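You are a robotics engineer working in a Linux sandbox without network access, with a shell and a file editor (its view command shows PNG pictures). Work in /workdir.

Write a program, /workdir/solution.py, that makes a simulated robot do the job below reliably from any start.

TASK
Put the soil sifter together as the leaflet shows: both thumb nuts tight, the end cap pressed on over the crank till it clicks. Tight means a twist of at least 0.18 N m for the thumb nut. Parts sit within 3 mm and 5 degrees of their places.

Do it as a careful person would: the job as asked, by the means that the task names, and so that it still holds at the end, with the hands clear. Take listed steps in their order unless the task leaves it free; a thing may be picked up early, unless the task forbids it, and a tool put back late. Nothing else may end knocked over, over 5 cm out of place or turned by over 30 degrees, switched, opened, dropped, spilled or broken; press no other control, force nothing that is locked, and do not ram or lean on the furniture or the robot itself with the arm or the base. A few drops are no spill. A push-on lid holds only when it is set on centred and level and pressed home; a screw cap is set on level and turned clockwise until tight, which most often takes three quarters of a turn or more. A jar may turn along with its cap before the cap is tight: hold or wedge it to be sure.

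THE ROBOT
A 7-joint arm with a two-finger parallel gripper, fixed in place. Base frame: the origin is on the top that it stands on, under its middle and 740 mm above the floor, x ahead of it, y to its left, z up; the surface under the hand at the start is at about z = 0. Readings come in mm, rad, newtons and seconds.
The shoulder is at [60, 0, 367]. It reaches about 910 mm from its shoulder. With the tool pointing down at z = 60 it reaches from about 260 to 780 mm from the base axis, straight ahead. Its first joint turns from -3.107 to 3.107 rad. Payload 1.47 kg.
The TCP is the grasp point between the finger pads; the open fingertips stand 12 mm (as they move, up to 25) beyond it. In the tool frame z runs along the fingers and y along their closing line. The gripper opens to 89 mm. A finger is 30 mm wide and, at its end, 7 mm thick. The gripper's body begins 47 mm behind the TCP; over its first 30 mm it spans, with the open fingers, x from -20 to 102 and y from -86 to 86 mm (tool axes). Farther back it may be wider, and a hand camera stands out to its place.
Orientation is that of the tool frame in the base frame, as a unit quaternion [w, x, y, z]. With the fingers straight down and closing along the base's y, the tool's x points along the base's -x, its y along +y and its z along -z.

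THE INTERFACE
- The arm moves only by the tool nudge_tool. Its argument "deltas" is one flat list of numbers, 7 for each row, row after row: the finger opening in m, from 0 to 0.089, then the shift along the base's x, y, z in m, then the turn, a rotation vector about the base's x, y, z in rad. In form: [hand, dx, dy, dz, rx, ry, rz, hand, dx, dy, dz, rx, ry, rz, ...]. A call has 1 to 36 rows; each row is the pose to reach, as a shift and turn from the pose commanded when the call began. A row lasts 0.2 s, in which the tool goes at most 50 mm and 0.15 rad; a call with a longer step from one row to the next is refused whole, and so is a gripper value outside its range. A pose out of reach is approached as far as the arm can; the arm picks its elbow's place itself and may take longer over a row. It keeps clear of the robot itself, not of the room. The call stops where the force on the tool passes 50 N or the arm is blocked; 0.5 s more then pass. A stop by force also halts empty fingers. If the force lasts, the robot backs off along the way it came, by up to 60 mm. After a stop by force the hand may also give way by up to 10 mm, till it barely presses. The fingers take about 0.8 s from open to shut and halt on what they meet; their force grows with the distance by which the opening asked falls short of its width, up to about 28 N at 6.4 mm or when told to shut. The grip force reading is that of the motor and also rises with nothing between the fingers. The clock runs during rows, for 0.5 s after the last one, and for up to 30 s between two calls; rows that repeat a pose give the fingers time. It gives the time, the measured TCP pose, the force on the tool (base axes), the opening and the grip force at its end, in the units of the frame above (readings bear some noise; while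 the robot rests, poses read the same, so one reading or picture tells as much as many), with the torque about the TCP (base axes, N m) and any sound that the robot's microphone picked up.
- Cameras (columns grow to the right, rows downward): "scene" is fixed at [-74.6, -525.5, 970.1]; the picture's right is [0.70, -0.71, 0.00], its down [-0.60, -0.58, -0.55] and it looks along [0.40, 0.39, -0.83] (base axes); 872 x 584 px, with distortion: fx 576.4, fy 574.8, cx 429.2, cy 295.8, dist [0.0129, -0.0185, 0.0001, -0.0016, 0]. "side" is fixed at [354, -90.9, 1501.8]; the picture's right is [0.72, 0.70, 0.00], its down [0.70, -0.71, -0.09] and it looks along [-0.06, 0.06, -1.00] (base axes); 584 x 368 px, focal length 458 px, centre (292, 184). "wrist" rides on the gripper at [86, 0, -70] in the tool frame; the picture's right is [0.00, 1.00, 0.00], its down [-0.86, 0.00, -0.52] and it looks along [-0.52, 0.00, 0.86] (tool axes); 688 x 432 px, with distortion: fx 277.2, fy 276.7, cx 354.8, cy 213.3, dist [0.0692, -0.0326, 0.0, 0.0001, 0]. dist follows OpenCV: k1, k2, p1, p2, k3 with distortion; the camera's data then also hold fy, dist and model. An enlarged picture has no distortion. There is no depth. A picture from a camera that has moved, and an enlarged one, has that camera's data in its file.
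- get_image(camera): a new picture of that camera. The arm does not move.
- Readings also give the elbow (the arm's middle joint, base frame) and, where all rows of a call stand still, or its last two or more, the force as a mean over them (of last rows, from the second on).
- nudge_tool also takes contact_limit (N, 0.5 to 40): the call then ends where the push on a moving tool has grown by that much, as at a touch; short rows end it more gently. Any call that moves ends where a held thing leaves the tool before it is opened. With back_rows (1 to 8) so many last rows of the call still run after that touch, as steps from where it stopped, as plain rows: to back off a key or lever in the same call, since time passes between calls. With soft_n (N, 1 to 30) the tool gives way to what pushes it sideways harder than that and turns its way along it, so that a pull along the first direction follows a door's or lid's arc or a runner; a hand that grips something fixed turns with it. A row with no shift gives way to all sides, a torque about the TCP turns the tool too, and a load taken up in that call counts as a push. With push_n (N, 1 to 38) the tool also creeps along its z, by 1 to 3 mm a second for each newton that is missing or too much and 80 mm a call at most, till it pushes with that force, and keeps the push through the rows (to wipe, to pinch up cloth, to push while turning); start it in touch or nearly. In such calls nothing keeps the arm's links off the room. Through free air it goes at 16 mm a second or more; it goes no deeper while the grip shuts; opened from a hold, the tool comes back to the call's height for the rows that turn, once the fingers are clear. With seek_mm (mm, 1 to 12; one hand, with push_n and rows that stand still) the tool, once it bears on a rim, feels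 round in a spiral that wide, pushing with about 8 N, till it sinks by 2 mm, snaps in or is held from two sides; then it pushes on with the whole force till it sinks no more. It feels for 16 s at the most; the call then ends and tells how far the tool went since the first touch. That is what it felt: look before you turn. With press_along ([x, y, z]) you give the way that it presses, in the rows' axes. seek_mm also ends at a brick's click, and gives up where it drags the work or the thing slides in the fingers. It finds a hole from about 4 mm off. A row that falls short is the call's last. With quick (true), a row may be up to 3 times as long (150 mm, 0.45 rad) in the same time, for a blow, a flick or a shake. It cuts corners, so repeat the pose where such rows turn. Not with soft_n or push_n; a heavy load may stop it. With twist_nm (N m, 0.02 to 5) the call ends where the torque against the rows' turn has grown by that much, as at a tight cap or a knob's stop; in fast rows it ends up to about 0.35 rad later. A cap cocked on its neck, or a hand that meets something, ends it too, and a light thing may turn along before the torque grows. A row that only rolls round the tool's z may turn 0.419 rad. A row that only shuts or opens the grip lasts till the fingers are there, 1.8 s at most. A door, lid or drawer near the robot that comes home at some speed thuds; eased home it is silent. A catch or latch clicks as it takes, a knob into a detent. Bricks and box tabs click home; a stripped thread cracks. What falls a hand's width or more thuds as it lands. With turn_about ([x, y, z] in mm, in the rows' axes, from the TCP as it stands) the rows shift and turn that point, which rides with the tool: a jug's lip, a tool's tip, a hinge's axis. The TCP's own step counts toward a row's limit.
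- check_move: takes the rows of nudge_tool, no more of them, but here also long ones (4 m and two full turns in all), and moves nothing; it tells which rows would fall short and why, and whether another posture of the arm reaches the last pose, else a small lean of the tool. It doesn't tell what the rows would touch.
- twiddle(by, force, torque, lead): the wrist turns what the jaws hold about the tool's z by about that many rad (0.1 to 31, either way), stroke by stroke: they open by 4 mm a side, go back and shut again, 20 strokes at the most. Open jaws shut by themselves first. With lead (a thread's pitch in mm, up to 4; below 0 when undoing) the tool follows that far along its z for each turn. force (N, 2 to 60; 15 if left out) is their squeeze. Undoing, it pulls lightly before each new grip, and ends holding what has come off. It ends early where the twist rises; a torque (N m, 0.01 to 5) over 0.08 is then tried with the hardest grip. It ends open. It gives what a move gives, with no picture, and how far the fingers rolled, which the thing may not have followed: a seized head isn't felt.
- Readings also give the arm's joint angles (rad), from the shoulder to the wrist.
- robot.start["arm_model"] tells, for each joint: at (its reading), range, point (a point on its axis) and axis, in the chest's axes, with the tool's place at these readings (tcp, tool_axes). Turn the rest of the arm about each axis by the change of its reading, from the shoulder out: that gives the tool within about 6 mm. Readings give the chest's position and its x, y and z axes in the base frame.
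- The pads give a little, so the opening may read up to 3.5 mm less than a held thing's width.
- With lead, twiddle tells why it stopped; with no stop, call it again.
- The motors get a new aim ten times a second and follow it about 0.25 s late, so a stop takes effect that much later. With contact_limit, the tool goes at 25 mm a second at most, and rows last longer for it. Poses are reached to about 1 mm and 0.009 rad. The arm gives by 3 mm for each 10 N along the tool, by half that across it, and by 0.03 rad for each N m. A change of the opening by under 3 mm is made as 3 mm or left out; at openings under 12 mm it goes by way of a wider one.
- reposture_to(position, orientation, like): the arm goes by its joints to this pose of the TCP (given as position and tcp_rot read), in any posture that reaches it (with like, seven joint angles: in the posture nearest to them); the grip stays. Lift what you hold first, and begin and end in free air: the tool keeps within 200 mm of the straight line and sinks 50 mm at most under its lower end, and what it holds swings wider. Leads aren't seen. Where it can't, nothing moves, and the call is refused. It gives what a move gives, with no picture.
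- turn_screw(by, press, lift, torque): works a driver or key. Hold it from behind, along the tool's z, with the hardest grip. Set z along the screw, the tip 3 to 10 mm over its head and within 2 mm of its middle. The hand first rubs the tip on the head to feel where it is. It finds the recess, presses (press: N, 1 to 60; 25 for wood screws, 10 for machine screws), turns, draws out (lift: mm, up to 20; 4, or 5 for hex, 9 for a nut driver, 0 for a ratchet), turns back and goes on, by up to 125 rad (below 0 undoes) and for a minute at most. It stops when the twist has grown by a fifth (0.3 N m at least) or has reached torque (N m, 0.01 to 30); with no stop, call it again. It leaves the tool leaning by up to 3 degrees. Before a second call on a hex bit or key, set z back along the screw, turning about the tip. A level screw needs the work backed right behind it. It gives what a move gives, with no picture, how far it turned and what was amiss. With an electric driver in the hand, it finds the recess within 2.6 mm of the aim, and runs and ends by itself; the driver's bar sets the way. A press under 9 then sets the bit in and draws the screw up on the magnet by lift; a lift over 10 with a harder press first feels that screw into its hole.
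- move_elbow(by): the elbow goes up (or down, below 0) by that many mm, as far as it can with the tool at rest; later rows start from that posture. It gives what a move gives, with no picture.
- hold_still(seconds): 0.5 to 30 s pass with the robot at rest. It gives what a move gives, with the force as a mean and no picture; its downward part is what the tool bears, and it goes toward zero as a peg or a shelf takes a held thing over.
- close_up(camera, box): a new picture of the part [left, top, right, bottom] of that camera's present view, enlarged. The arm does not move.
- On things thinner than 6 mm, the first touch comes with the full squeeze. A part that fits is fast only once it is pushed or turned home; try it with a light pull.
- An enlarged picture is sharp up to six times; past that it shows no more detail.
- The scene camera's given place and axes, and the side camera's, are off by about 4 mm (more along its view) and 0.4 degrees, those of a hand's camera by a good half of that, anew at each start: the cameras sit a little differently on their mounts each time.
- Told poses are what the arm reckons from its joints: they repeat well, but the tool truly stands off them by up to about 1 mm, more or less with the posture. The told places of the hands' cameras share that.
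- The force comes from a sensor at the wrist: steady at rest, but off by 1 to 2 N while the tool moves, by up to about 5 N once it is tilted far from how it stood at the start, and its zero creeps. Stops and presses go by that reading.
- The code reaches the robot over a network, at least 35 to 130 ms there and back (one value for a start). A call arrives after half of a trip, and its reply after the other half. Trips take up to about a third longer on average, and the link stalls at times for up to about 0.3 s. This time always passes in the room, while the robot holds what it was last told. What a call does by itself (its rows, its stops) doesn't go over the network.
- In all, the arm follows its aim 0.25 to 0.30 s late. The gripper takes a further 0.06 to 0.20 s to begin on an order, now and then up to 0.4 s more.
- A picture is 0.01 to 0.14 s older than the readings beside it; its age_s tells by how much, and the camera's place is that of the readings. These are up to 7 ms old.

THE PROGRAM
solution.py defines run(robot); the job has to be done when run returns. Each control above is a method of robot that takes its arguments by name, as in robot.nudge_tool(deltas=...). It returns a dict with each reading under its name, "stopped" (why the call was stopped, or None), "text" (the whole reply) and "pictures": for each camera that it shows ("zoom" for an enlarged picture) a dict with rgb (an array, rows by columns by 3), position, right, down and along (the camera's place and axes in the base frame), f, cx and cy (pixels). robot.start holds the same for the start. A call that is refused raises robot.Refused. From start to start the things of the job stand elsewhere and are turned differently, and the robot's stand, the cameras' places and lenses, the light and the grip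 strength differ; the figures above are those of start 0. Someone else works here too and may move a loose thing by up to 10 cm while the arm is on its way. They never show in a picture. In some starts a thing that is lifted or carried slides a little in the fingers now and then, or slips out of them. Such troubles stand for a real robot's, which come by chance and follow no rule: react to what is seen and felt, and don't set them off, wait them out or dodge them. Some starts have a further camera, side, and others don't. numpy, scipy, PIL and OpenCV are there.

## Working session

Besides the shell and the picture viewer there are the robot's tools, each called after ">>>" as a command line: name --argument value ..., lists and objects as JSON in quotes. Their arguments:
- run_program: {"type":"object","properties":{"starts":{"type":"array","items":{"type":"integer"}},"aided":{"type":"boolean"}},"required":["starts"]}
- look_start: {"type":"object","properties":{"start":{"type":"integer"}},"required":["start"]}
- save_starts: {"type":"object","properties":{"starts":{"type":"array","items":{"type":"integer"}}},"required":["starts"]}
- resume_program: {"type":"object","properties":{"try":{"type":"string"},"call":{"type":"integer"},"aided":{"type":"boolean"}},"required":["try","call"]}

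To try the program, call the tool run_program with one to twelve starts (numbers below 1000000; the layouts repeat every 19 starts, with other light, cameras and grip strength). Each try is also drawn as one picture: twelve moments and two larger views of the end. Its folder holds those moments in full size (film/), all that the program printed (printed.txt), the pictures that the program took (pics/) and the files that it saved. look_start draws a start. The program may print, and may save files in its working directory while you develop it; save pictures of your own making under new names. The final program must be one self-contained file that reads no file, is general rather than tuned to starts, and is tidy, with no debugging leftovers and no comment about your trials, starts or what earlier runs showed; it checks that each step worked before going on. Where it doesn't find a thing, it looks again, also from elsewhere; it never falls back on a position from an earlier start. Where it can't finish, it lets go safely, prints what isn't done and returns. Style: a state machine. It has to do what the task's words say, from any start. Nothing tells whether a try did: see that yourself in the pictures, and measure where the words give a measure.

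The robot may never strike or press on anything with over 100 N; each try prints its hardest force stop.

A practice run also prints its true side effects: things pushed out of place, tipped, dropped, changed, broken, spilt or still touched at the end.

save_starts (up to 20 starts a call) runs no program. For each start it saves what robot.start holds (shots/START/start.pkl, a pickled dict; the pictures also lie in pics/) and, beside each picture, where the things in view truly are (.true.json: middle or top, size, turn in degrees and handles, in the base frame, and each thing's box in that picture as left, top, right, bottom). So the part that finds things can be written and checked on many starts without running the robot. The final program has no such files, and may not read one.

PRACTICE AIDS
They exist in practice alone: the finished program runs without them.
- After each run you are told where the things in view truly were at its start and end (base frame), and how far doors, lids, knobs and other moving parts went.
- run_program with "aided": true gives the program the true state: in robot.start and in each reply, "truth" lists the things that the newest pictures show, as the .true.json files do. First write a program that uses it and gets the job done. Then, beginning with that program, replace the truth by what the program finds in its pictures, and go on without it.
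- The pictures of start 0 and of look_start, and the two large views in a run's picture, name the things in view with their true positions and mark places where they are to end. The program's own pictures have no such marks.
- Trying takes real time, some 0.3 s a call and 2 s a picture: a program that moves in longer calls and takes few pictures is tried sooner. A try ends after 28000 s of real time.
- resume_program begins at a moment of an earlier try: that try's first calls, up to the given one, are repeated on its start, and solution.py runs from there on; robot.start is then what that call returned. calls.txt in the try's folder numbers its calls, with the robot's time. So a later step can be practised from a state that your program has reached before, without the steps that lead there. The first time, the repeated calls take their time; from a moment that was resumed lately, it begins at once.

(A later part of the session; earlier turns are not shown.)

```bash
cd /workdir && cat src/j_job.py
```

```text
# ---------------------------------------------------------------- the job

PECKS = ((0, 0, 0), (1, 0, 0), (-1, 0, 0), (0, 0, 1), (0, 0, -1), (0, 1, 0), (0, -1, 0), (2, 0, 0), (-2, 0, 0),
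         (1, 1, 0), (-1, -1, 0), (1, -1, 0), (-1, 1, 0))
THREAD_PITCH = 1.25
TIGHT = 0.18
MOST_SETBACKS = 9
MOST_PUSHES = 4


class Job:
    """The state machine: each state is a method that does its step, checks it, and gives the next state."""

    def __init__(self, robot):
        self.arm, self.bench = Arm(robot), Bench()
        self.eye = Eye(robot, self.arm)
        self.scout = Scout(self.arm, self.eye, self.bench)
        self.part = self.grasp = None
        self.surveys = self.setbacks = self.pushes = 0
        self.stand_known, self.trouble = True, ""

    # ---- helpers

    def planner(self):
        load = None if self.grasp is None else self.grasp.load(self.part.kind)
        return self.bench.planner(round(self.arm.opening), None if load is None else self.part, load)

    def held(self):
        """The pose of the part in the fingers."""
        return self.arm.tool @ inverse(self.grasp.tool)

    def freely(self, what):
        if self.arm.stopped:
            raise Setback(f"met something while {what}")

    def regard_load(self, margin=10.0, below=0.0):
        """Takes a picture of the held part, and measures in it how the part lies in the fingers."""
        kind = self.part.kind
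        view = self.eye.shoot(apply(self.held(), kind.middle) - below * Z, kind.radius + margin)
        tool = view.tool
        expected, hinge = tool @ inverse(self.grasp.tool), tool @ shift(z=fingertip(self.grasp.width) - 8)
        pivot = apply(inverse(expected), hinge[:3, 3])

        def from_guess(place, reaches):
            return fit(kind.shape, place, [view], reaches, (0.5, 1, 1.5, 0.02, 0.05, 0.05), None, 400, pivot, tool[:3, :3])

        def merit(result):
            slid = inverse(hinge) @ result[0] @ inverse(expected) @ hinge
            return result[1] - min(0.2, 0.03 * abs(slid[0, 3]) + 0.006 * abs(slid[2, 3]) + 0.5 * tilt(slid))

        place, score = from_guess(expected, (3, 1.5, 1))
        if score < 0.75 or gap(place, expected)[0] > 1.5:
            slides = [shift(x, 0, z) @ pose(about_y(angle)) for x, z in ((0, 0), (0, 4), (0, 8), (0, -4), (4, 0), (-4, 0)) for angle in (0, 0.17, -0.17)]
            rough = [from_guess(hinge @ slide @ inverse(hinge) @ expected, (4, 2))[0] for slide in slides]
            other = max((from_guess(guess, (2, 1)) for guess in rough), key=merit)
            if merit(other) > merit((place, score)) + 0.02:
                place, score = other
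        if score < 0.4:
            raise Setback(f"the {kind.name} is not to be seen in the fingers")
        self.grasp.tool = inverse(place) @ tool
        view.hand += kind.shape.moved(place).bare()
        return view

    def regard_stand(self):
        return self.eye.shoot(apply(self.bench.stand, STAND.middle + 20 * Z), STAND.radius)

    def aim(self, turned, at_mate):
        """The pose at which the held part comes to rest, on the axis of its mate or at its own seat."""
        part = self.part
        place = shift(0, part.bias, part.rest - part.seat[2, 3]) @ part.seat
        if at_mate and part.mate is not None:
            top = apply(part.mate.sits, (0, 0, part.mate.kind.corners[:, 2].max() - 5))
            twist = wrap(heading(part.mate.sits[:3, 0]) - heading(part.mate.seat[:3, 0]), PI) if part.kind is CRANK else 0
            place = pose(about_z(twist) @ place[:3, :3], (top[0], top[1], part.rest))
        return self.bench.stand @ place @ turned

    def feel_down(self, aim, beyond):
        """Lowers the held part to a pose; where it is caught on a rim, it tries again a little shifted or turned."""
        arm, play = self.arm, self.part.play
        for count, (x, y, twist) in enumerate(PECKS):
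            sidestep = play * (x * arm.tool[:3, 0] + y * arm.tool[:3, 1]) * (1, 1, 0)
            depth = self.held()[2, 3] - aim[2, 3]
            goal = shift(*sidestep) @ shift(z=depth) @ aim @ spin(twist * play / self.part.kind.radius) @ self.grasp.tool
            for _ in range(2):
                if gap(goal, arm.tool)[0] > 0.15 or gap(goal, arm.tool)[1] > 0.004:
                    arm.go(goal, pace=3, rest=1)
            arm.nudge((0, 0, -depth - beyond), pace=2.5, contact_limit=3.5)
            if self.held()[2, 3] - aim[2, 3] > 2.2 and count % 4 == 0:
                self.regard_load()
            if self.held()[2, 3] - aim[2, 3] < 2.2:
                return
            arm.nudge((0, 0, 3), pace=3)
        raise Setback(f"the {self.part.kind.name} does not go in")

    def let_go(self, away):
        self.grasp = None
        self.arm.set_grip(self.arm.opening + LET_GO)
        self.arm.nudge(away * 0.3, pace=6)
        self.arm.nudge(away * 0.7)

    def withdraw(self):
        """Takes the hand out of a tight place, upward or along its fingers. A part that is stuck stays behind."""
        arm = self.arm
        if self.grasp is not None and self.planner().hand_gap(arm.tool) < 25:
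            arm.nudge(LIFT * Z, pace=5, contact_limit=9)
            if arm.stopped:
                self.part.somewhere(apply(self.held(), self.part.kind.middle), 15)
                self.grasp = None
        if self.grasp is None:
            if arm.grip == 0:
                arm.set_grip(arm.opening + LET_GO)
            planner = self.planner()

            def room(way):
                return min(planner.hand_gap(shift(*share * way) @ arm.tool) for share in (0.3, 0.6, 1))

            for way in sorted([-BACK * arm.tool[:3, 2], LIFT * Z], key=room, reverse=True):
                if planner.hand_gap(arm.tool) < 25:
                    arm.nudge(way, pace=5, contact_limit=9)

    # ---- states

    def survey(self):
        self.surveys += 1
        self.arm.set_grip(FULL_OPENING)
        self.scout.survey()
        return self.take_stock

    def take_stock(self):
        """Looks at every part from near, and chooses the side of the stand that the crank's knob is to be on."""
        bench = self.bench
        for part in sorted((part for part in bench.parts if part.near is not None), key=lambda part: -heading(part.near - SHOULDER)):
            near = part.near
            if not self.scout.inspect(part, near):
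                part.somewhere(near, 150)
        grasp, costs = Grasp(pose(about_z(PI) @ DOWN, (0, 0, 27)), 22, 48, True), []
        for _ in range(2):
            bench.stand = bench.stand @ spin(PI)
            costs.append(Holds(bench, bench.part(CRANK)).seating(grasp)[0])
        if costs[0] < costs[1]:
            bench.stand = bench.stand @ spin(PI)
        return self.choose

    def choose(self):
        if not self.stand_known:
            return self.review
        self.part = next((part for part in self.bench.parts if not part.done), None)
        if self.part is None:
            self.part = self.bench.part(CAP)
            return self.straighten if self.arm.clicked() else self.press
        return self.find if self.part.place is None else self.pick

    def find(self):
        self.arm.set_grip(FULL_OPENING)
        self.scout.search(self.part)
        return self.pick

    def pick(self):
        arm, part, kind = self.arm, self.part, self.part.kind
        for grasp, slide in Holds(self.bench, part).grasps():
            tool = part.place @ grasp.tool
            arm.set_grip(grasp.opening)
            if arm.travel(self.bench.planner(grasp.opening), tool @ shift(z=-BACK), [tool, shift(z=LIFT) @ tool]):
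                break
        else:
            part.somewhere(part.near, 15)
            raise Setback(f"found no way to take the {kind.name}")
        expected, near = part.place, part.near
        part.somewhere(near, 100)
        view = self.eye.shoot(near, kind.radius + 15)
        place, score = fit(kind.shape, expected, [view], (5, 2.5, 1.2), (4, 4, 0.4, 0.01, 0.01, 0.1), self.bench.screens(near, part))
        if score < 0.5:
            raise Setback(f"the {kind.name} is not where it was")
        tool = place @ grasp.tool
        part.failed.append(tool)
        arm.go(tool @ shift(z=8 - BACK))
        arm.go(tool @ shift(z=-6), contact_limit=4)
        self.freely(f"reaching for the {kind.name}")
        arm.go(tool, pace=1.5, contact_limit=3.5)
        if gap(arm.tool, tool)[0] > 3:
            raise Setback(f"met something beside the {kind.name}")
        arm.set_grip(0)
        if not -4.5 < arm.opening - grasp.width < 2:
            raise Setback(f"the fingers missed the {kind.name}")
        grasp.tool, self.grasp = inverse(place) @ arm.tool, grasp
        aside = apply(inverse(self.bench.stand), place[:3, 3]) - part.seat[:3, 3]
        if kind is NUT and grasp.direct and norm(aside[:2]) < 5 and abs(aside[2]) < 10:
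            return self.tighten
        if slide.any():
            arm.nudge(slide, pace=4, contact_limit=10)
        arm.nudge((0, 0, 30), pace=4, contact_limit=9)
        if arm.stopped:
            self.grasp = None
            raise Setback(f"the {kind.name} is caught on something")
        arm.nudge((0, 0, LIFT - 30), pace=12)
        if arm.opening < grasp.width - 5:
            raise Setback(f"the {kind.name} stayed behind")
        part.failed.pop()
        return self.insert if grasp.direct else self.set_down

    def set_down(self):
        """Puts the held part on a free spot, as nearly upright as the hold allows."""
        arm, part, holds = self.arm, self.part, Holds(self.bench, self.part)
        self.regard_load()
        for spot, side in itertools.islice(holds.touchdowns(self.grasp, arm.tool), 4):
            tool = holds.touchdown(self.grasp, spot, side)
            if arm.travel(self.planner(), shift(z=LIFT) @ tool, [tool, tool @ shift(z=-BACK)]):
                break
        else:
            raise Setback(f"found no place for the {part.kind.name}")
        self.regard_load()
        tool = holds.touchdown(self.grasp, spot, side)
        arm.go(shift(z=LIFT - 10) @ tool)
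        arm.go(shift(z=7) @ tool, contact_limit=5)
        self.freely(f"lowering the {part.kind.name}")
        arm.go(shift(z=-5) @ tool, pace=1.2, contact_limit=3)
        arm.nudge((0, 0, 0.6))
        part.somewhere(apply(self.held(), part.kind.middle), 15)
        self.let_go(-BACK * arm.tool[:3, 2])
        return self.choose

    def insert(self):
        """Carries the part over its seat, aims it by sight and lowers it by touch."""
        arm, bench, scout, part = self.arm, self.bench, self.scout, self.part
        cost, turned = Holds(bench, part).seating(self.grasp)
        if cost == math.inf:
            return self.set_down

        def over(height):
            return shift(z=height - part.rest) @ self.aim(turned, True) @ self.grasp.tool

        visits = [over(part.rest)] + ([over(part.rest) @ spin(0.9)] if part.kind is NUT else [])
        if not arm.travel(self.planner(), over(part.hover + 35), visits):
            raise Setback(f"found no way to carry the {part.kind.name}")
        hand, wide = self.regard_load().hand, self.regard_stand()
        wide.hand = hand
        self.stand_known = scout.track_stand([wide])
        if not self.stand_known:
            raise Setback("the stand is not where it was")
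        if part.mate is not None:
            scout.track_sitting(part.mate, [wide])
        arm.go(over(part.hover), contact_limit=6)
        self.freely(f"lowering the {part.kind.name}")
        close, arm.heard = self.regard_load(45 if part.kind is CAP else 18, 10), ""
        scout.track_stand([wide, close])
        if part.mate is not None:
            scout.track_sitting(part.mate, [close])
        if part.threaded:
            self.feel_down(shift(z=part.threaded - part.rest) @ self.aim(turned, True), 0)
        self.feel_down(self.aim(turned, not part.threaded), 3)
        return self.tighten if part.kind is NUT else self.release

    def regrip(self, tool, sidestep):
        """Opens the fingers, rolls the hand to the turn and height of a pose, and takes the nut again.

        Gives the force and the twist that are read in between, with no load.
        """
        arm, width = self.arm, NUT.sites[0].width
        arm.set_grip(width + 12)
        arm.go(pose(tool[:3, :3], (*(arm.tool[:2, 3] + sidestep[:2]), tool[2, 3])), whirl=0.4, quick=True)
        zeros = arm.force, arm.torque[2]
        arm.set_grip(0)
        if not -4 < arm.opening - width < 2:
            raise Setback("the nut is not on its stud")
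        return zeros

    def final_twist(self, zero):
        """Turns the nut on in small steps; true once the twist is well over what counts as tight."""
        twists = []
        for _ in range(16):
            self.arm.nudge(roll=(0, 0, -0.04 if twists and twists[-1] > 0.1 else -0.07), rest=1)
            twists.append(self.arm.torque[2] - zero)
            if len(twists) > 3 and np.mean(twists[-4:]) > TIGHT + 0.1:
                return True
        return np.mean(twists[-8:]) > TIGHT + 0.03

    def swing_room(self, upright):
        """How far the hand may roll from a pose on the nut, onward and backward."""
        planner, counts = Planner([TABLE] + self.bench.walls(), NUT.sites[0].width + LET_GO), []
        for sign in (1, -1):
            steps = [upright @ spin(sign * count * PI / 6) for count in range(1, 6 - sum(counts))]
            clear = itertools.takewhile(lambda tool: planner.hand_gap(tool) > 1.5 and planner.reaches(self.arm.q, [tool]), steps)
            counts.append(len(list(clear)))
        return np.array(counts) * PI / 6

    def tighten(self):
        """Screws the nut down stroke by stroke; the hand gives way sideways, so that it does not drag the stand."""
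        arm, part, nut = self.arm, self.part, self.held()[:3, 3]
        upright = pose(about_z(heading(arm.tool[:3, 0])) @ DOWN, (*nut[:2], 3.5 + fingertip(self.grasp.width)))
        lead, lowest, self.grasp = THREAD_PITCH / (2 * PI), (self.bench.stand @ part.seat)[2, 3], None
        part.somewhere(nut + NUT.middle, 15)
        ahead, back = self.swing_room(shift(z=nut[2]) @ upright)
        stroke = ahead + back
        if stroke < 1:
            part.failed.append(arm.tool)
            raise Setback("there is no room to turn the nut")
        arm.nudge((0, 0, -0.4), (0, 0, -ahead), turn_about=(nut - arm.tool[:3, 3]).tolist(), twist_nm=0.2)
        sidestep, finals = nut - arm.tool[:3, 3], 0
        for turned in np.arange(ahead, 9 * 2 * PI, stroke):
            begin = shift(z=max(lowest, nut[2] - lead * turned)) @ upright @ spin(-back)
            zero = self.regrip(begin, sidestep)[0]
            pull = arm.force - zero
            arm.nudge((0, 0, -lead * stroke), (0, 0, -stroke), whirl=0.14, twist_nm=0.2)
            sidestep = np.clip(0.12 * (pull + arm.force - zero), -1.5, 1.5)
            if arm.stopped:
                if self.final_twist(self.regrip(begin, sidestep)[1]):
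                    part.sits = part.seat
                    self.let_go(LIFT * Z)
                    return self.check
                sidestep, finals = np.zeros(3), finals + 1
                if finals == 3:
                    break
        raise Setback("the nut does not get tight")

    def release(self):
        part = self.part
        part.sits = inverse(self.bench.stand) @ levelled(self.held())
        part.sits[2, 3] = part.seat[2, 3]
        self.let_go((part.hover + 45 - part.seat[2, 3]) * Z)
        return self.check

    def seated(self, part, views, free):
        if self.scout.track_sitting(part, views, free) < 0.4:
            return False
        lean = 0.12 if part.kind in (CRANK, CAP) else 0
        return norm(part.sits[:3, 3] - part.seat[:3, 3]) < 3 + lean * (part.seat[2, 3] - BEARING) and tilt(part.sits) < 0.09 + lean

    def check(self):
        """Makes sure that the part sits in its place, if need be from other sides."""
        bench, scout, part = self.bench, self.scout, self.part
        self.arm.set_grip(FULL_OPENING if bench.planner(FULL_OPENING).hand_gap(self.arm.tool) > 10 else self.arm.grip)
        if not scout.track_stand([self.regard_stand()]):
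            scout.review_stand()
        middle = apply(bench.stand @ part.seat, part.kind.middle)
        if not self.seated(part, [self.eye.shoot(middle, part.kind.radius + 15)], 0.3):
            if not self.seated(part, scout.look(middle, part.kind.radius + 20, 2, part), 3):
                part.somewhere(middle, 15)
                raise Setback(f"the {part.kind.name} does not sit in its place")
        part.done = True
        return self.choose

    def over_cap(self, sides, opening):
        """Brings the fingertips over the cap, with the tool's x at one of some headings; gives the tool pose that touches its top."""
        arm, top = self.arm, apply(self.bench.stand @ self.part.sits, (0, 0, 16))
        arm.set_grip(opening)
        for side in sorted(sides, key=lambda side: abs(wrap(side - heading(arm.tool[:3, 0])))):
            tool = pose(about_z(side) @ DOWN, top + fingertip(opening) * Z)
            if arm.travel(self.bench.planner(opening), shift(z=35) @ tool, [shift(z=-12) @ tool]):
                return tool
        raise Setback("found no way to the cap")

    def press(self):
        """Pushes the cap down with the shut fingertips, giving way to the sides, until it clicks."""
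        arm = self.arm
        tool = self.over_cap(heading(arm.tool[:3, 0]) + AROUND[::6], 0)
        arm.go(shift(z=4) @ tool, contact_limit=4, rest=2)
        zero, way = arm.force, np.zeros(3)
        while way[2] > -36 and (arm.force - zero)[2] < 45 and not (arm.clicked() or arm.stopped and way.any()):
            step = 0.15 * (arm.force - zero) * (1, 1, 0) - 1.3 * Z
            arm.nudge(step, rest=2)
            way += step
        arm.nudge(-way if not arm.stopped else 8 * Z, pace=4)
        arm.nudge((0, 0, 60))
        if not arm.clicked():
            if self.part.setbacks % 2:
                self.part.somewhere(self.bench.whereabouts(self.part), 15)
            raise Setback("the cap does not click")
        return self.check

    def straighten(self):
        """Where the shaft leans, pushes it upright by the cap; it pivots in the bridge, and shifts the drum in its seat."""
        arm, bench, drum, cap = self.arm, self.bench, self.bench.part(DRUM), self.part
        self.scout.track_sitting(drum, [self.regard_stand()])
        low, high = drum.sits[:3, 3], cap.sits[:3, 3]
        wanted = np.array([-low[0], min((high[1] - low[1] + 1.2) / 2.2, 1.8 - low[1]), 0])
        if self.pushes == MOST_PUSHES or (wanted[1] < 0.9 and norm(low[:2]) < 2.3):
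            return self.finish
        self.pushes += 1
        way = -bench.stand[:3, :3] @ unit(wanted)
        tool = self.over_cap(heading(way) + np.array([PI / 2, -PI / 2]), 34)
        arm.go(shift(z=-10) @ tool, pace=8, contact_limit=4)
        self.freely("reaching for the cap")
        push = way * (7 + 1.25 * norm(wanted) + 1.6 * (1 + unit(wanted)[1]))
        for _ in range(3):
            if not arm.stopped:
                arm.go(shift(*push - 10 * Z) @ tool, pace=1, rest=1, contact_limit=6)
        arm.nudge(-0.6 * push, pace=3)
        arm.nudge((0, 0, 70))
        return self.check

    def recover(self):
        """Gets the hand free after a setback, and decides how to go on."""
        arm, part = self.arm, self.part
        self.setbacks += 1
        if part is None:
            return self.survey if self.surveys < 3 else self.give_up
        part.setbacks += 1
        if self.grasp is not None and (arm.opening < self.grasp.width - 5 or "left the tool" in arm.stopped):
            part.somewhere(apply(self.held(), part.kind.middle) * (1, 1, 0) + 20 * Z, 100)
            self.grasp = None
        if part.setbacks > MOST_SETBACKS or self.setbacks > 3 * MOST_SETBACKS:
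            return self.give_up
        self.withdraw()
        if self.grasp is None:
            self.stand_known &= range_from(arm.tool[:3, 3], self.bench.stand[:3, 3]) > 180
            return self.choose
        return self.insert if self.stand_known and self.grasp.direct and part.setbacks % 2 else self.set_down

    def review(self):
        """Looks whether the stand is still where it was."""
        self.arm.set_grip(FULL_OPENING)
        self.scout.review_stand()
        self.stand_known = True
        return self.choose

    def give_up(self):
        """Puts down what is held, and takes the hand away."""
        if self.part is not None:
            self.withdraw()
        if self.grasp is not None:
            try:
                self.set_down()
            except Setback:
                if self.grasp is not None:
                    self.arm.nudge((0, 0, -self.arm.tool[2, 3]), contact_limit=4)
                    self.let_go(LIFT * Z)
        return self.report

    def report(self):
        left = [part.kind.name for part in self.bench.parts if not part.done] or ["the last look" if self.arm.clicked() else "the cap's click"]
        print(f"Not done: {', '.join(left)} ({self.trouble}).")
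        return None

    def finish(self):
        self.arm.nudge((0, 0, 40))
        print("The sifter is put together: both nuts are tight and the cap has clicked on.")
        return None


def run(robot):
    job = Job(robot)
    state = job.survey
    while state is not None:
        try:
            state = state()
        except (Setback, robot.Refused, ValueError, IndexError) as setback:
            job.trouble = str(setback)
            state = job.report if state == job.give_up else job.recover
```

```bash
cd /workdir && cat src/a_geom.py src/d_arm.py
```

```text
"""Assembles the soil sifter: drum, mesh, paddle, bridge, two thumb nuts, crank and end cap.

Parts are found by their colour, and their poses are fitted to the edges in the hand camera's
pictures. A part that lies tipped or far away is first stood up on a free spot. Lengths are in mm,
angles in rad, and poses are 4 x 4 matrices in the base frame.
"""
import functools
import itertools
import math

import cv2
import numpy as np
from scipy.spatial import ConvexHull
from scipy.spatial.transform import Rotation

PI = math.pi
X, Y, Z = np.eye(3)


class Setback(Exception):
    """A step did not work out; the state machine looks again and repeats it."""


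# ---------------------------------------------------------------- geometry

def pose(rot=None, at=(0, 0, 0)):
    matrix = np.eye(4)
    if rot is not None:
        matrix[:3, :3] = rot
    matrix[:3, 3] = at
    return matrix


def shift(x=0.0, y=0.0, z=0.0):
    return pose(at=(x, y, z))


def inverse(matrix):
    rot = matrix[:3, :3].T
    return pose(rot, -rot @ matrix[:3, 3])


def apply(matrix, points):
    return np.asarray(points, float) @ matrix[:3, :3].T + matrix[:3, 3]


def turn(vector):
    return cv2.Rodrigues(np.asarray(vector, float))[0]


def turn_vector(rot):
    return Rotation.from_matrix(rot).as_rotvec()


def about_z(angle):
    rot = np.zeros(np.shape(angle) + (3, 3))
    rot[..., 0, 0] = rot[..., 1, 1] = np.cos(angle)
    rot[..., 1, 0], rot[..., 0, 1], rot[..., 2, 2] = np.sin(angle), -np.sin(angle), 1
    return rot


def about_y(angle):
    rot = np.zeros(np.shape(angle) + (3, 3))
    rot[..., 0, 0] = rot[..., 2, 2] = np.cos(angle)
    rot[..., 0, 2], rot[..., 2, 0], rot[..., 1, 1] = np.sin(angle), -np.sin(angle), 1
    return rot


def spin(angle):
    return pose(about_z(angle))


def wrap(angle, period=2 * PI):
    return (angle + period / 2) % period - period / 2


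def norm(vector):
    return float(np.linalg.norm(vector))


def unit(vector):
    return np.asarray(vector, float) / max(norm(vector), 1e-9)


def heading(vector):
    return math.atan2(vector[1], vector[0])


def direction(angle):
    return np.array([math.cos(angle), math.sin(angle), 0.0])


def angle_between(a, b):
    return math.acos(np.clip(unit(a) @ unit(b), -1, 1))


def tilt(matrix):
    return angle_between(matrix[:3, 2], Z)


def swing(a, b):
    """The shortest turn that takes direction a to direction b."""
    axis = np.cross(a, b)
    return turn(unit(axis if norm(axis) > 1e-9 else np.cross(a, [0.6, 0.8, 0])) * angle_between(a, b))


def levelled(matrix):
    return pose(swing(matrix[:3, 2], Z) @ matrix[:3, :3], matrix[:3, 3])


def blend(a, b, share):
    rot = turn(share * turn_vector(b[:3, :3] @ a[:3, :3].T)) @ a[:3, :3]
    return pose(rot, a[:3, 3] + share * (b[:3, 3] - a[:3, 3]))


def gap(a, b):
    """Distance and angle between two poses."""
    return norm(a[:3, 3] - b[:3, 3]), norm(turn_vector(a[:3, :3] @ b[:3, :3].T))


def reading_pose(reading):
    w, x, y, z = reading["tcp_rot"]
    return pose(Rotation.from_quat([x, y, z, w]).as_matrix(), reading["position"])


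class Box:
    """A solid for collision checks."""

    def __init__(self, size, place):
        self.half, self.place = np.asarray(size, float) / 2, place
        self.reach = norm(self.half)

    def moved(self, matrix):
        return Box(2 * self.half, matrix @ self.place)

    def distance(self, points):
        over = np.abs((points - self.place[:3, 3]) @ self.place[:3, :3]) - self.half
        return np.linalg.norm(np.maximum(over, 0), axis=-1) + np.minimum(over.max(-1), 0)


class Tube:
    """A hollow or, with no inner radius, a full cylinder for collision checks."""

    def __init__(self, inner, outer, height, place):
        self.inner, self.outer, self.height, self.place = inner, outer, height, place
        self.reach = math.hypot(outer, height / 2)

    def moved(self, matrix):
        return Tube(self.inner, self.outer, self.height, matrix @ self.place)

    def distance(self, points):
        local = (points - self.place[:3, 3]) @ self.place[:3, :3]
        radius = np.hypot(local[..., 0], local[..., 1])
        side = np.maximum(radius - self.outer, self.inner - radius) if self.inner else radius - self.outer
        end = np.abs(local[..., 2]) - self.height / 2
        return np.hypot(np.maximum(side, 0), np.maximum(end, 0)) + np.minimum(np.maximum(side, end), 0)


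def box(xs, ys, zs):
    return Box([np.ptp(xs), np.ptp(ys), np.ptp(zs)], shift(np.mean(xs), np.mean(ys), np.mean(zs)))


def tube(inner, outer, zs, x=0.0, y=0.0):
    return Tube(inner, outer, np.ptp(zs), shift(x, y, np.mean(zs)))


def clearance(balls, solids, limit=80.0):
    """The least gap, up to limit, between balls (x, y, z, radius) and solids, along the last row axis."""
    least = np.full(balls.shape[:-2], limit)
    flat = balls.reshape(-1, 4)
    middle = (flat[:, :3].min(0) + flat[:, :3].max(0)) / 2
    reach = (np.linalg.norm(flat[:, :3] - middle, axis=1) + flat[:, 3]).max() + limit
    for solid in solids:
        if norm(solid.place[:3, 3] - middle) < reach + solid.reach:
            least = np.minimum(least, (solid.distance(balls[..., :3]) - balls[..., 3]).min(-1))
    return least


def carry(matrix, balls):
    """Balls of a frame at one pose of it, or at many."""
    at = balls[:, :3] @ np.swapaxes(matrix[..., :3, :3], -1, -2) + matrix[..., None, :3, 3]
    return np.concatenate([at, np.broadcast_to(balls[:, 3:], at.shape[:-1] + (1,))], -1)


# ---------------------------------------------------------------- the robot's own shape

SHOULDER = np.array([60.0, 0.0, 367.0])
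UPPER_ARM = np.array([52.5, 0.0, 293.0])
FOREARM = np.array([-77.5, 0.0, 342.5])
WRIST_TO_TCP = np.array([-76.0, 0.0, 246.8])
FLANGE = np.diag([-1.0, -1.0, 1.0])
JOINT_LOW = np.array([-3.054, -2.024, -3.054, -0.052, -3.054, -1.658, -3.054])
JOINT_HIGH = np.array([3.054, 2.059, 3.054, 3.159, 3.054, 3.106, 3.054])
PEDESTAL = [box((-142, 142), (-134, 218), (62, 100)), tube(0, 110, (0, 62)), tube(0, 36, (100, 1300), -106, 171)]
COLUMN = [tube(0, 64, (100, 300), 60), tube(0, 92, (270, 430), 60)]
TABLE = box((-3000, 3000), (-3000, 3000), (-500, 0))
FULL_OPENING = 89.0
PAD_HALF = 15.5


def fingertip(opening):
    """How far the fingertips stand beyond the TCP."""
    return math.sqrt(55 ** 2 - ((opening - 18) / 2) ** 2) - 30.6


def lattice(xs, ys, zs, radius=0.0):
    return [(x, y, z, radius) for x in xs for y in ys for z in zs]


@functools.lru_cache(64)
def finger_balls(opening):
    tip, balls = fingertip(opening), []
    for side in (-1, 1):
        inner = side * opening / 2
        balls += lattice(np.linspace(-PAD_HALF, PAD_HALF, 8), (inner, inner + 7.5 * side), tip - np.linspace(0, 41, 10))
        balls += lattice((-5, 0, 5), (inner + 10 * side,), tip - np.arange(13, 42, 5), 4.5)
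        balls += lattice((-7, 7), (inner + 7 * side,), (tip - 50,), 11)
    return np.array(balls)


@functools.lru_cache(64)
def palm_balls(opening):
    tip, balls = fingertip(opening), []
    knuckle = np.array([66 + 0.36 * (opening - 30), tip - 71 - 0.17 * (opening - 30)])
    for side in (-1, 1):
        for far in (np.array([opening / 2 + 12, tip - 46]), np.array([45, -88])):
            balls += [(0, side * y, z, 10) for y, z in np.linspace(knuckle - (7, 0), far, 4)]
    balls += lattice((-3, 16), np.linspace(-36, 36, 5), (-64,), 17)
    balls += lattice((3,), (-22, 0, 22), (-88, -112, -136), 38) + lattice((0,), (-10, 0), (-168,), 46)
    balls += lattice((-45,), (-8, 8), (-93, -111), 17)
    balls += [(93, 0, -84, 22), (72, 0, -102, 9), (60, 0, -111, 9), (48, 0, -120, 9)]
    return np.array(balls)


def hand_balls(opening):
    return np.vstack([finger_balls(opening), palm_balls(opening)])


def link_frames(q):
    upper = about_z(q[..., 0]) @ about_y(q[..., 1]) @ about_z(q[..., 2])
    fore = upper @ about_y(q[..., 3])
    wrist = fore @ about_z(q[..., 4]) @ about_y(q[..., 5])
    elbow_at = SHOULDER + upper @ UPPER_ARM
    return upper, fore, wrist, elbow_at, elbow_at + fore @ FOREARM


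def tool_pose(q):
    _, _, wrist, _, wrist_at = link_frames(q)
    return pose(wrist @ about_z(q[6]) @ FLANGE, wrist_at + wrist @ WRIST_TO_TCP)


def link_balls(q):
    """Balls round the elbow, the forearm and the wrist, for one posture or many."""
    upper, fore, wrist, elbow_at, wrist_at = link_frames(q)
    spots = [(elbow_at - 110 * upper[..., 2], 75), (elbow_at, 85), (elbow_at + fore @ (-77.5, 0, 90), 60),
             (elbow_at + fore @ (-77.5, 0, 170), 58), (elbow_at + fore @ (-77.5, 0, 255), 62), (wrist_at, 66),
             (wrist_at + wrist @ (-76, 0, 0), 56), (wrist_at + wrist @ (-76, 0, 50), 44)]
    return np.stack([np.concatenate([at, np.full(at.shape[:-1] + (1,), size)], -1) for at, size in spots], -2)


def postures(tool, margin=0.08):
    """All postures that reach a tool pose, sampled over the last joint."""
    q7 = np.linspace(JOINT_LOW[6], JOINT_HIGH[6], 120)
    wrist = tool[:3, :3] @ FLANGE @ about_z(-q7)
    span = tool[:3, 3] - wrist @ WRIST_TO_TCP - SHOULDER
    bend = ((span ** 2).sum(1) - UPPER_ARM @ UPPER_ARM - FOREARM @ FOREARM) / (2 * norm(UPPER_ARM) * norm(FOREARM))
    q4 = np.arccos(np.clip(bend, -1, 1)) + angle_between(UPPER_ARM, FOREARM)
    in_fore = about_y(-q4) @ UPPER_ARM + FOREARM
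    in_wrist = np.einsum("nji,nj->ni", wrist, span)
    sine = -in_wrist[:, 1] / in_fore[:, 0]
    real = (np.abs(bend) < 0.985) & (np.abs(sine) < 1)
    q7, q4, wrist, in_fore, in_wrist, sine = (a[real] for a in (q7, q4, wrist, in_fore, in_wrist, sine))
    found = []
    for q5 in (np.arcsin(sine), wrap(PI - np.arcsin(sine))):
        q6 = wrap(np.arctan2(in_fore[:, 0] * np.cos(q5), in_fore[:, 2]) - np.arctan2(in_wrist[:, 0], in_wrist[:, 2]))
        upper = wrist @ about_y(-q6) @ about_z(-q5) @ about_y(-q4)
        for sign in (1, -1):
            q1 = np.arctan2(sign * upper[:, 1, 2], sign * upper[:, 0, 2])
            q3 = np.arctan2(sign * upper[:, 2, 1], -sign * upper[:, 2, 0])
            found.append(np.stack([q1, sign * np.arccos(np.clip(upper[:, 2, 2], -1, 1)), q3, q4, q5, q6, q7], 1))
    found = np.concatenate(found)
    return found[joint_room(found) > margin]


def joint_room(q):
    return np.minimum(q - JOINT_LOW, JOINT_HIGH - q).min(-1)


def awkwardness(q):
    """Low for an elbow that stands high, with untwisted links and joints far from their ends."""
    room = np.minimum(q - JOINT_LOW, JOINT_HIGH - q)
    ends = (np.maximum(0, np.array([0.5, 0.5, 0.5, 0.25, 0.5, 0.4, 0.8]) - room) ** 2).sum(-1)
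    twist = q[..., 2] ** 2 + q[..., 4] ** 2 + 16 * np.minimum(0, q[..., 1] + 0.6) ** 2
    return (660 - link_frames(q)[3][..., 2]) / 120 + 0.25 * twist + 10 * ends


def follow(q, goal):
    """The postures along a straight tool path from q, or None where a joint would meet its end."""
    begin, q, trail = tool_pose(q), np.array(q, float), []
    distance, angle = gap(begin, goal)
    for share in np.linspace(0, 1, 2 + int(max(distance / 30, angle / 0.2)))[1:]:
        aim = blend(begin, goal, share)
        for _ in range(10):
            upper, fore, wrist, elbow_at, wrist_at = link_frames(q)
            tcp = wrist_at + wrist @ WRIST_TO_TCP
            error = np.r_[(aim[:3, 3] - tcp) / 300, turn_vector(aim[:3, :3] @ (wrist @ about_z(q[6]) @ FLANGE).T)]
            if norm(error) < 2e-3:
                break
            axes = np.array([Z, about_z(q[0])[:, 1], upper[:, 2], upper[:, 1], fore[:, 2], wrist[:, 1], wrist[:, 2]])
            levers = tcp - np.array([SHOULDER, SHOULDER, SHOULDER, elbow_at, wrist_at, wrist_at, tcp])
            jacobian = np.vstack([np.cross(axes, levers).T / 300, axes.T])
            step = jacobian.T @ np.linalg.solve(jacobian @ jacobian.T + 1e-4 * np.eye(6), error)
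            q = q + step * min(1.0, 0.3 / np.abs(step).max())
        if norm(error) > 1e-2 or joint_room(q) < 0.03:
            return None
        trail.append(q)
    return np.array(trail)


def course(begin, goal, rise, bulge, laps):
    """Tool poses that lead up from begin, round the robot's column and down to goal."""
    def polar(tool):
        outward = tool[:3, 3] - SHOULDER
        return heading(outward), norm(outward[:2]), pose(about_z(-heading(outward)) @ tool[:3, :3])

    (from_angle, from_radius, from_rot), (to_angle, to_radius, to_rot) = polar(begin), polar(goal)
    heights = [begin[2, 3], goal[2, 3]] if rise is None else [max(begin[2, 3], goal[2, 3]) + rise] * 2
    swell = bulge * (330 - (from_radius + to_radius) / 2)
    twist = norm(turn_vector(to_rot[:3, :3] @ from_rot[:3, :3].T) + 2 * PI * laps * Z)
    length = abs(to_angle - from_angle) * 400 + abs(to_radius - from_radius) + 2 * abs(swell) + np.ptp(heights)
    over = []
    for share in np.linspace(0, 1, 5 + int(max(length / 45, twist / 0.25))):
        angle = from_angle + share * (to_angle - from_angle)
        radius = from_radius + share * (to_radius - from_radius) + swell * math.sin(PI * share)
        at = SHOULDER * (1, 1, 0) + radius * direction(angle) + np.interp(share, (0, 1), heights) * Z
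        over.append(pose(about_z(angle + 2 * PI * laps * share) @ blend(from_rot, to_rot, share)[:3, :3], at))

    def straight(a, b):
        return [blend(a, b, share) for share in np.linspace(0, 1, 2 + int(gap(a, b)[0] / 35))[1:]]

    return straight(begin, over[0]) + over[1:] + straight(over[-1], goal)


class Planner:
    """Finds postures and joint paths that keep the arm, the hand and its load off given solids."""

    def __init__(self, solids, opening=FULL_OPENING, load=None):
        self.solids, self.loaded = solids + PEDESTAL + COLUMN, load is not None
        self.balls = np.vstack([hand_balls(opening), load]) if self.loaded else hand_balls(opening)

    def hand_gap(self, tool):
        return float(clearance(carry(tool, self.balls), self.solids))

    def link_gap(self, q):
        return clearance(link_balls(q), self.solids)

    def choices(self, tool):
        """The clear postures at a tool pose, and what each costs."""
        found = postures(tool)
        if not len(found):
            return found, np.zeros(0)
        room = self.link_gap(found)
        cost = awkwardness(found) + np.maximum(0, 40 - room) / 25
        good = (room > 6) & (cost < 12)
        return found[good], cost[good]

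    def best(self, found, cost, visits):
        """The cheapest of some postures from which straight moves lead through the poses in visits."""
        tried = []
        for index in np.argsort(cost):
            if len(tried) > 5 or not np.isfinite(cost[index]):
                break
            if all(np.abs(found[index] - other).max() > 0.3 for other in tried):
                if self.reaches(found[index], visits):
                    return index
                tried.append(found[index])
        return None

    def reaches(self, q, visits):
        for tool in visits:
            trail = follow(q, tool)
            if trail is None or self.link_gap(trail).min() < 2:
                return False
            q = trail[-1]
        return True

    def effort(self, tool, visits=()):
        """How awkward the best posture at a tool pose is; infinite where there is none."""
        found, cost = self.choices(tool)
        index = self.best(found, cost, visits)
        return math.inf if index is None else float(cost[index])

    def clear(self, tools, ends):
        """Whether the hand keeps its distance; near a tight end of the way it may be as tight."""
        for tool in sorted(tools, key=lambda tool: tool[2, 3]):
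            need = min([20.0] + [room - 1.5 + 0.1 * gap(tool, end)[0] for end, room in ends])
            if self.hand_gap(tool) < need:
                return False
        return True

    def thread(self, q, tools, visits, ends):
        """The cheapest chain of postures through tool poses, and its cost.

        The wrist may flip over on the way, and an upright upper arm may spin about itself.
        """
        layers, links, total = [q[None]], [], np.zeros(1)
        for tool in tools:
            found, cost = self.choices(tool)
            steps = np.abs(found[:, None] - layers[-1])
            flip = (found[:, 5, None] * layers[-1][:, 5] < 0) & (steps[..., :4].max(-1) < 0.9) & (self.hand_gap(tool) > 45)
            sway = np.clip(3 * (np.abs(found[:, 1, None]) + np.abs(layers[-1][:, 1])), 0.35, 1)
            stride = np.maximum(sway * steps[..., [0, 2]].max(-1), steps[..., [1, 3, 4, 5, 6]].max(-1))
            toll = np.where(stride < 0.7, 0, np.where(flip, 1 + 2 * steps[..., 5], np.inf))
            ahead = total + toll + np.sqrt((steps ** 2).sum(-1))
            live = np.isfinite(ahead).any(1)
            if not live.any():
                return None, math.inf
            links.append(ahead[live].argmin(1))
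            layers.append(found[live])
            total = ahead[live].min(1) + 0.04 * cost[live]
        weight = 1.5 if self.loaded else 5.0
        total = total + weight * (cost[live] - cost.min())
        index = self.best(layers[-1], total, visits)
        if index is None:
            return None, math.inf
        chain, price = [layers[-1][index]], total[index]
        for layer, link in zip(layers[-2::-1], links[::-1]):
            index = link[index]
            pieces = np.linspace(chain[-1], layer[index], 2 + int(np.abs(layer[index] - chain[-1]).max() / 0.7))
            if len(pieces) > 2 and not all(self.direct(a, b, ends) for a, b in zip(pieces, pieces[1:])):
                return None, math.inf
            chain += list(pieces[1:])
        return chain[::-1], price

    def direct(self, a, b, ends):
        """Whether one move of the joints from a to b is clear and keeps near the straight line."""
        line = np.linspace(a, b, 3 + int(np.abs(b - a).max() / 0.07))
        tools = [tool_pose(q) for q in line]
        at = np.array([tool[:3, 3] for tool in tools])
        lean = np.array([math.acos(np.clip(-tool[2, 2], -1, 1)) for tool in tools])
        if (np.linalg.norm(at - np.linspace(at[0], at[-1], len(at)), axis=1).max() > 130
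                or at[:, 2].min() < at[[0, -1], 2].min() - 30
                or lean.max() > lean[[0, -1]].max() + (0.2 if self.loaded else 0.6)):
            return False
        room = self.link_gap(line)
        return room.min() >= min(10.0, room[[0, -1]].min() - 2) and self.clear(tools[1:-1], ends)

    def shortened(self, chain, ends):
        way, index = [], 0
        while index < len(chain) - 1:
            ahead = len(chain) - 1
            while ahead > index + 1 and not self.direct(chain[index], chain[ahead], ends):
                ahead -= 1 + (ahead - index) // 6
            way.append(chain[ahead])
            index = ahead
        return way

    def ways(self, q, goal, visits):
        """Yields clear ways to a tool pose, as lists of postures, the easiest first."""
        begin = tool_pose(q)
        ends = [(tool, self.hand_gap(tool)) for tool in (begin, goal)]
        found = []
        for toll, (rise, bulge) in enumerate(itertools.product((None, 0, 40, 90, 160, 250), (0, 1, 1.6))):
            for laps in (0, -1, 1):
                tools = course(begin, goal, rise, bulge, laps)
                if all(price > 0.25 * (len(tools) + toll) + 2 for price, _ in found) and self.clear(tools[:-1], ends):
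                    chain, price = self.thread(q, tools, visits, ends)
                    if chain is not None:
                        found.append((price + 0.25 * toll, chain))
            found.sort(key=lambda way: way[0])
            while found and (found[0][0] < 7 + toll or toll == 17):
                yield self.shortened(found.pop(0)[1], ends)


class Arm:
    """The robot's controls, in poses rather than rows."""

    def __init__(self, robot):
        self.robot = robot
        self.grip = min(FULL_OPENING, robot.start["opening"])
        self.offset, self.heard = np.zeros(3), ""
        self.note(robot.start)

    def note(self, reading):
        self.tool, self.q = shift(*self.offset) @ reading_pose(reading), np.array(reading["joint angles"])
        self.opening, self.torque = reading["opening"], np.array(reading["wrist_torque"])
        self.force = np.array(reading.get("mean force", reading["ft_force"]))
        self.stopped, self.heard = reading["stopped"] or "", self.heard + str(reading.get("heard", ""))
        self.fell_short = "out of reach" in reading["text"]
        if "left the tool" in self.stopped:
            raise Setback("the part slipped from the fingers")

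    def clicked(self):
        return "snap" in self.heard or "click" in self.heard

    def agree(self, tool):
        """Takes over the place of the tool that a picture tells, which differs a little from the reading."""
        self.offset = self.offset + tool[:3, 3] - self.tool[:3, 3]
        self.tool = pose(self.tool[:3, :3], tool[:3, 3])

    def rest(self, seconds=0.5):
        self.note(self.robot.hold_still(seconds=seconds))

    def rows(self, steps, **options):
        """Runs rows given as (shift, turn) from the commanded pose."""
        deltas = [float(v) for move, roll in steps for v in (self.grip / 1000, *np.asarray(move) / 1000, *roll)]
        self.note(self.robot.nudge_tool(deltas=deltas, **options))

    def nudge(self, move=(0, 0, 0), roll=(0, 0, 0), pace=20.0, rest=0, whirl=0.12, **options):
        """Shifts and turns the tool from its commanded pose, by pace mm and whirl rad a row at the most."""
        move, roll = np.asarray(move, float), np.asarray(roll, float)
        count = max(1, math.ceil(norm(move) / pace), math.ceil(norm(roll) / whirl))
        while True:
            now = min(count, 36 - rest)
            shares = [min(i, now) / count for i in range(1, now + rest + 1)]
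            self.rows([(move * s, roll * s) for s in shares], **options)
            if now == count or self.stopped or self.fell_short:
                return
            move, roll, count = move * (1 - now / count), roll * (1 - now / count), count - now

    def go(self, goal, **options):
        """A straight move to a pose."""
        self.nudge(goal[:3, 3] - self.tool[:3, 3], turn_vector(goal[:3, :3] @ self.tool[:3, :3].T), **options)

    def set_grip(self, opening):
        self.grip = float(np.clip(opening, 0, FULL_OPENING))
        self.nudge()

    def reposture(self, q, halvings=3):
        """Moves the joints to a posture, in shorter steps if the robot refuses a long one."""
        tool = tool_pose(q)
        x, y, z, w = Rotation.from_matrix(tool[:3, :3]).as_quat().tolist()
        try:
            self.note(self.robot.reposture_to(position=tool[:3, 3].tolist(), orientation=[w, x, y, z], like=q.tolist()))
        except self.robot.Refused:
            if not halvings:
                raise
            self.reposture((self.q + q) / 2, halvings - 1)
            self.reposture(q, halvings - 1)
        if self.stopped:
            raise Setback("the arm was stopped on its way: " + self.stopped)

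    def travel(self, planner, goal, visits=()):
        """Goes through free air to a tool pose from which those in visits are in reach; false if there is no way."""
        for attempt in range(4):
            way = next(itertools.islice(planner.ways(self.q, goal, visits), attempt, None), None)
            if way is None:
                break
            try:
                for q in way:
                    self.reposture(q)
                return True
            except self.robot.Refused:
                continue
        return False
```

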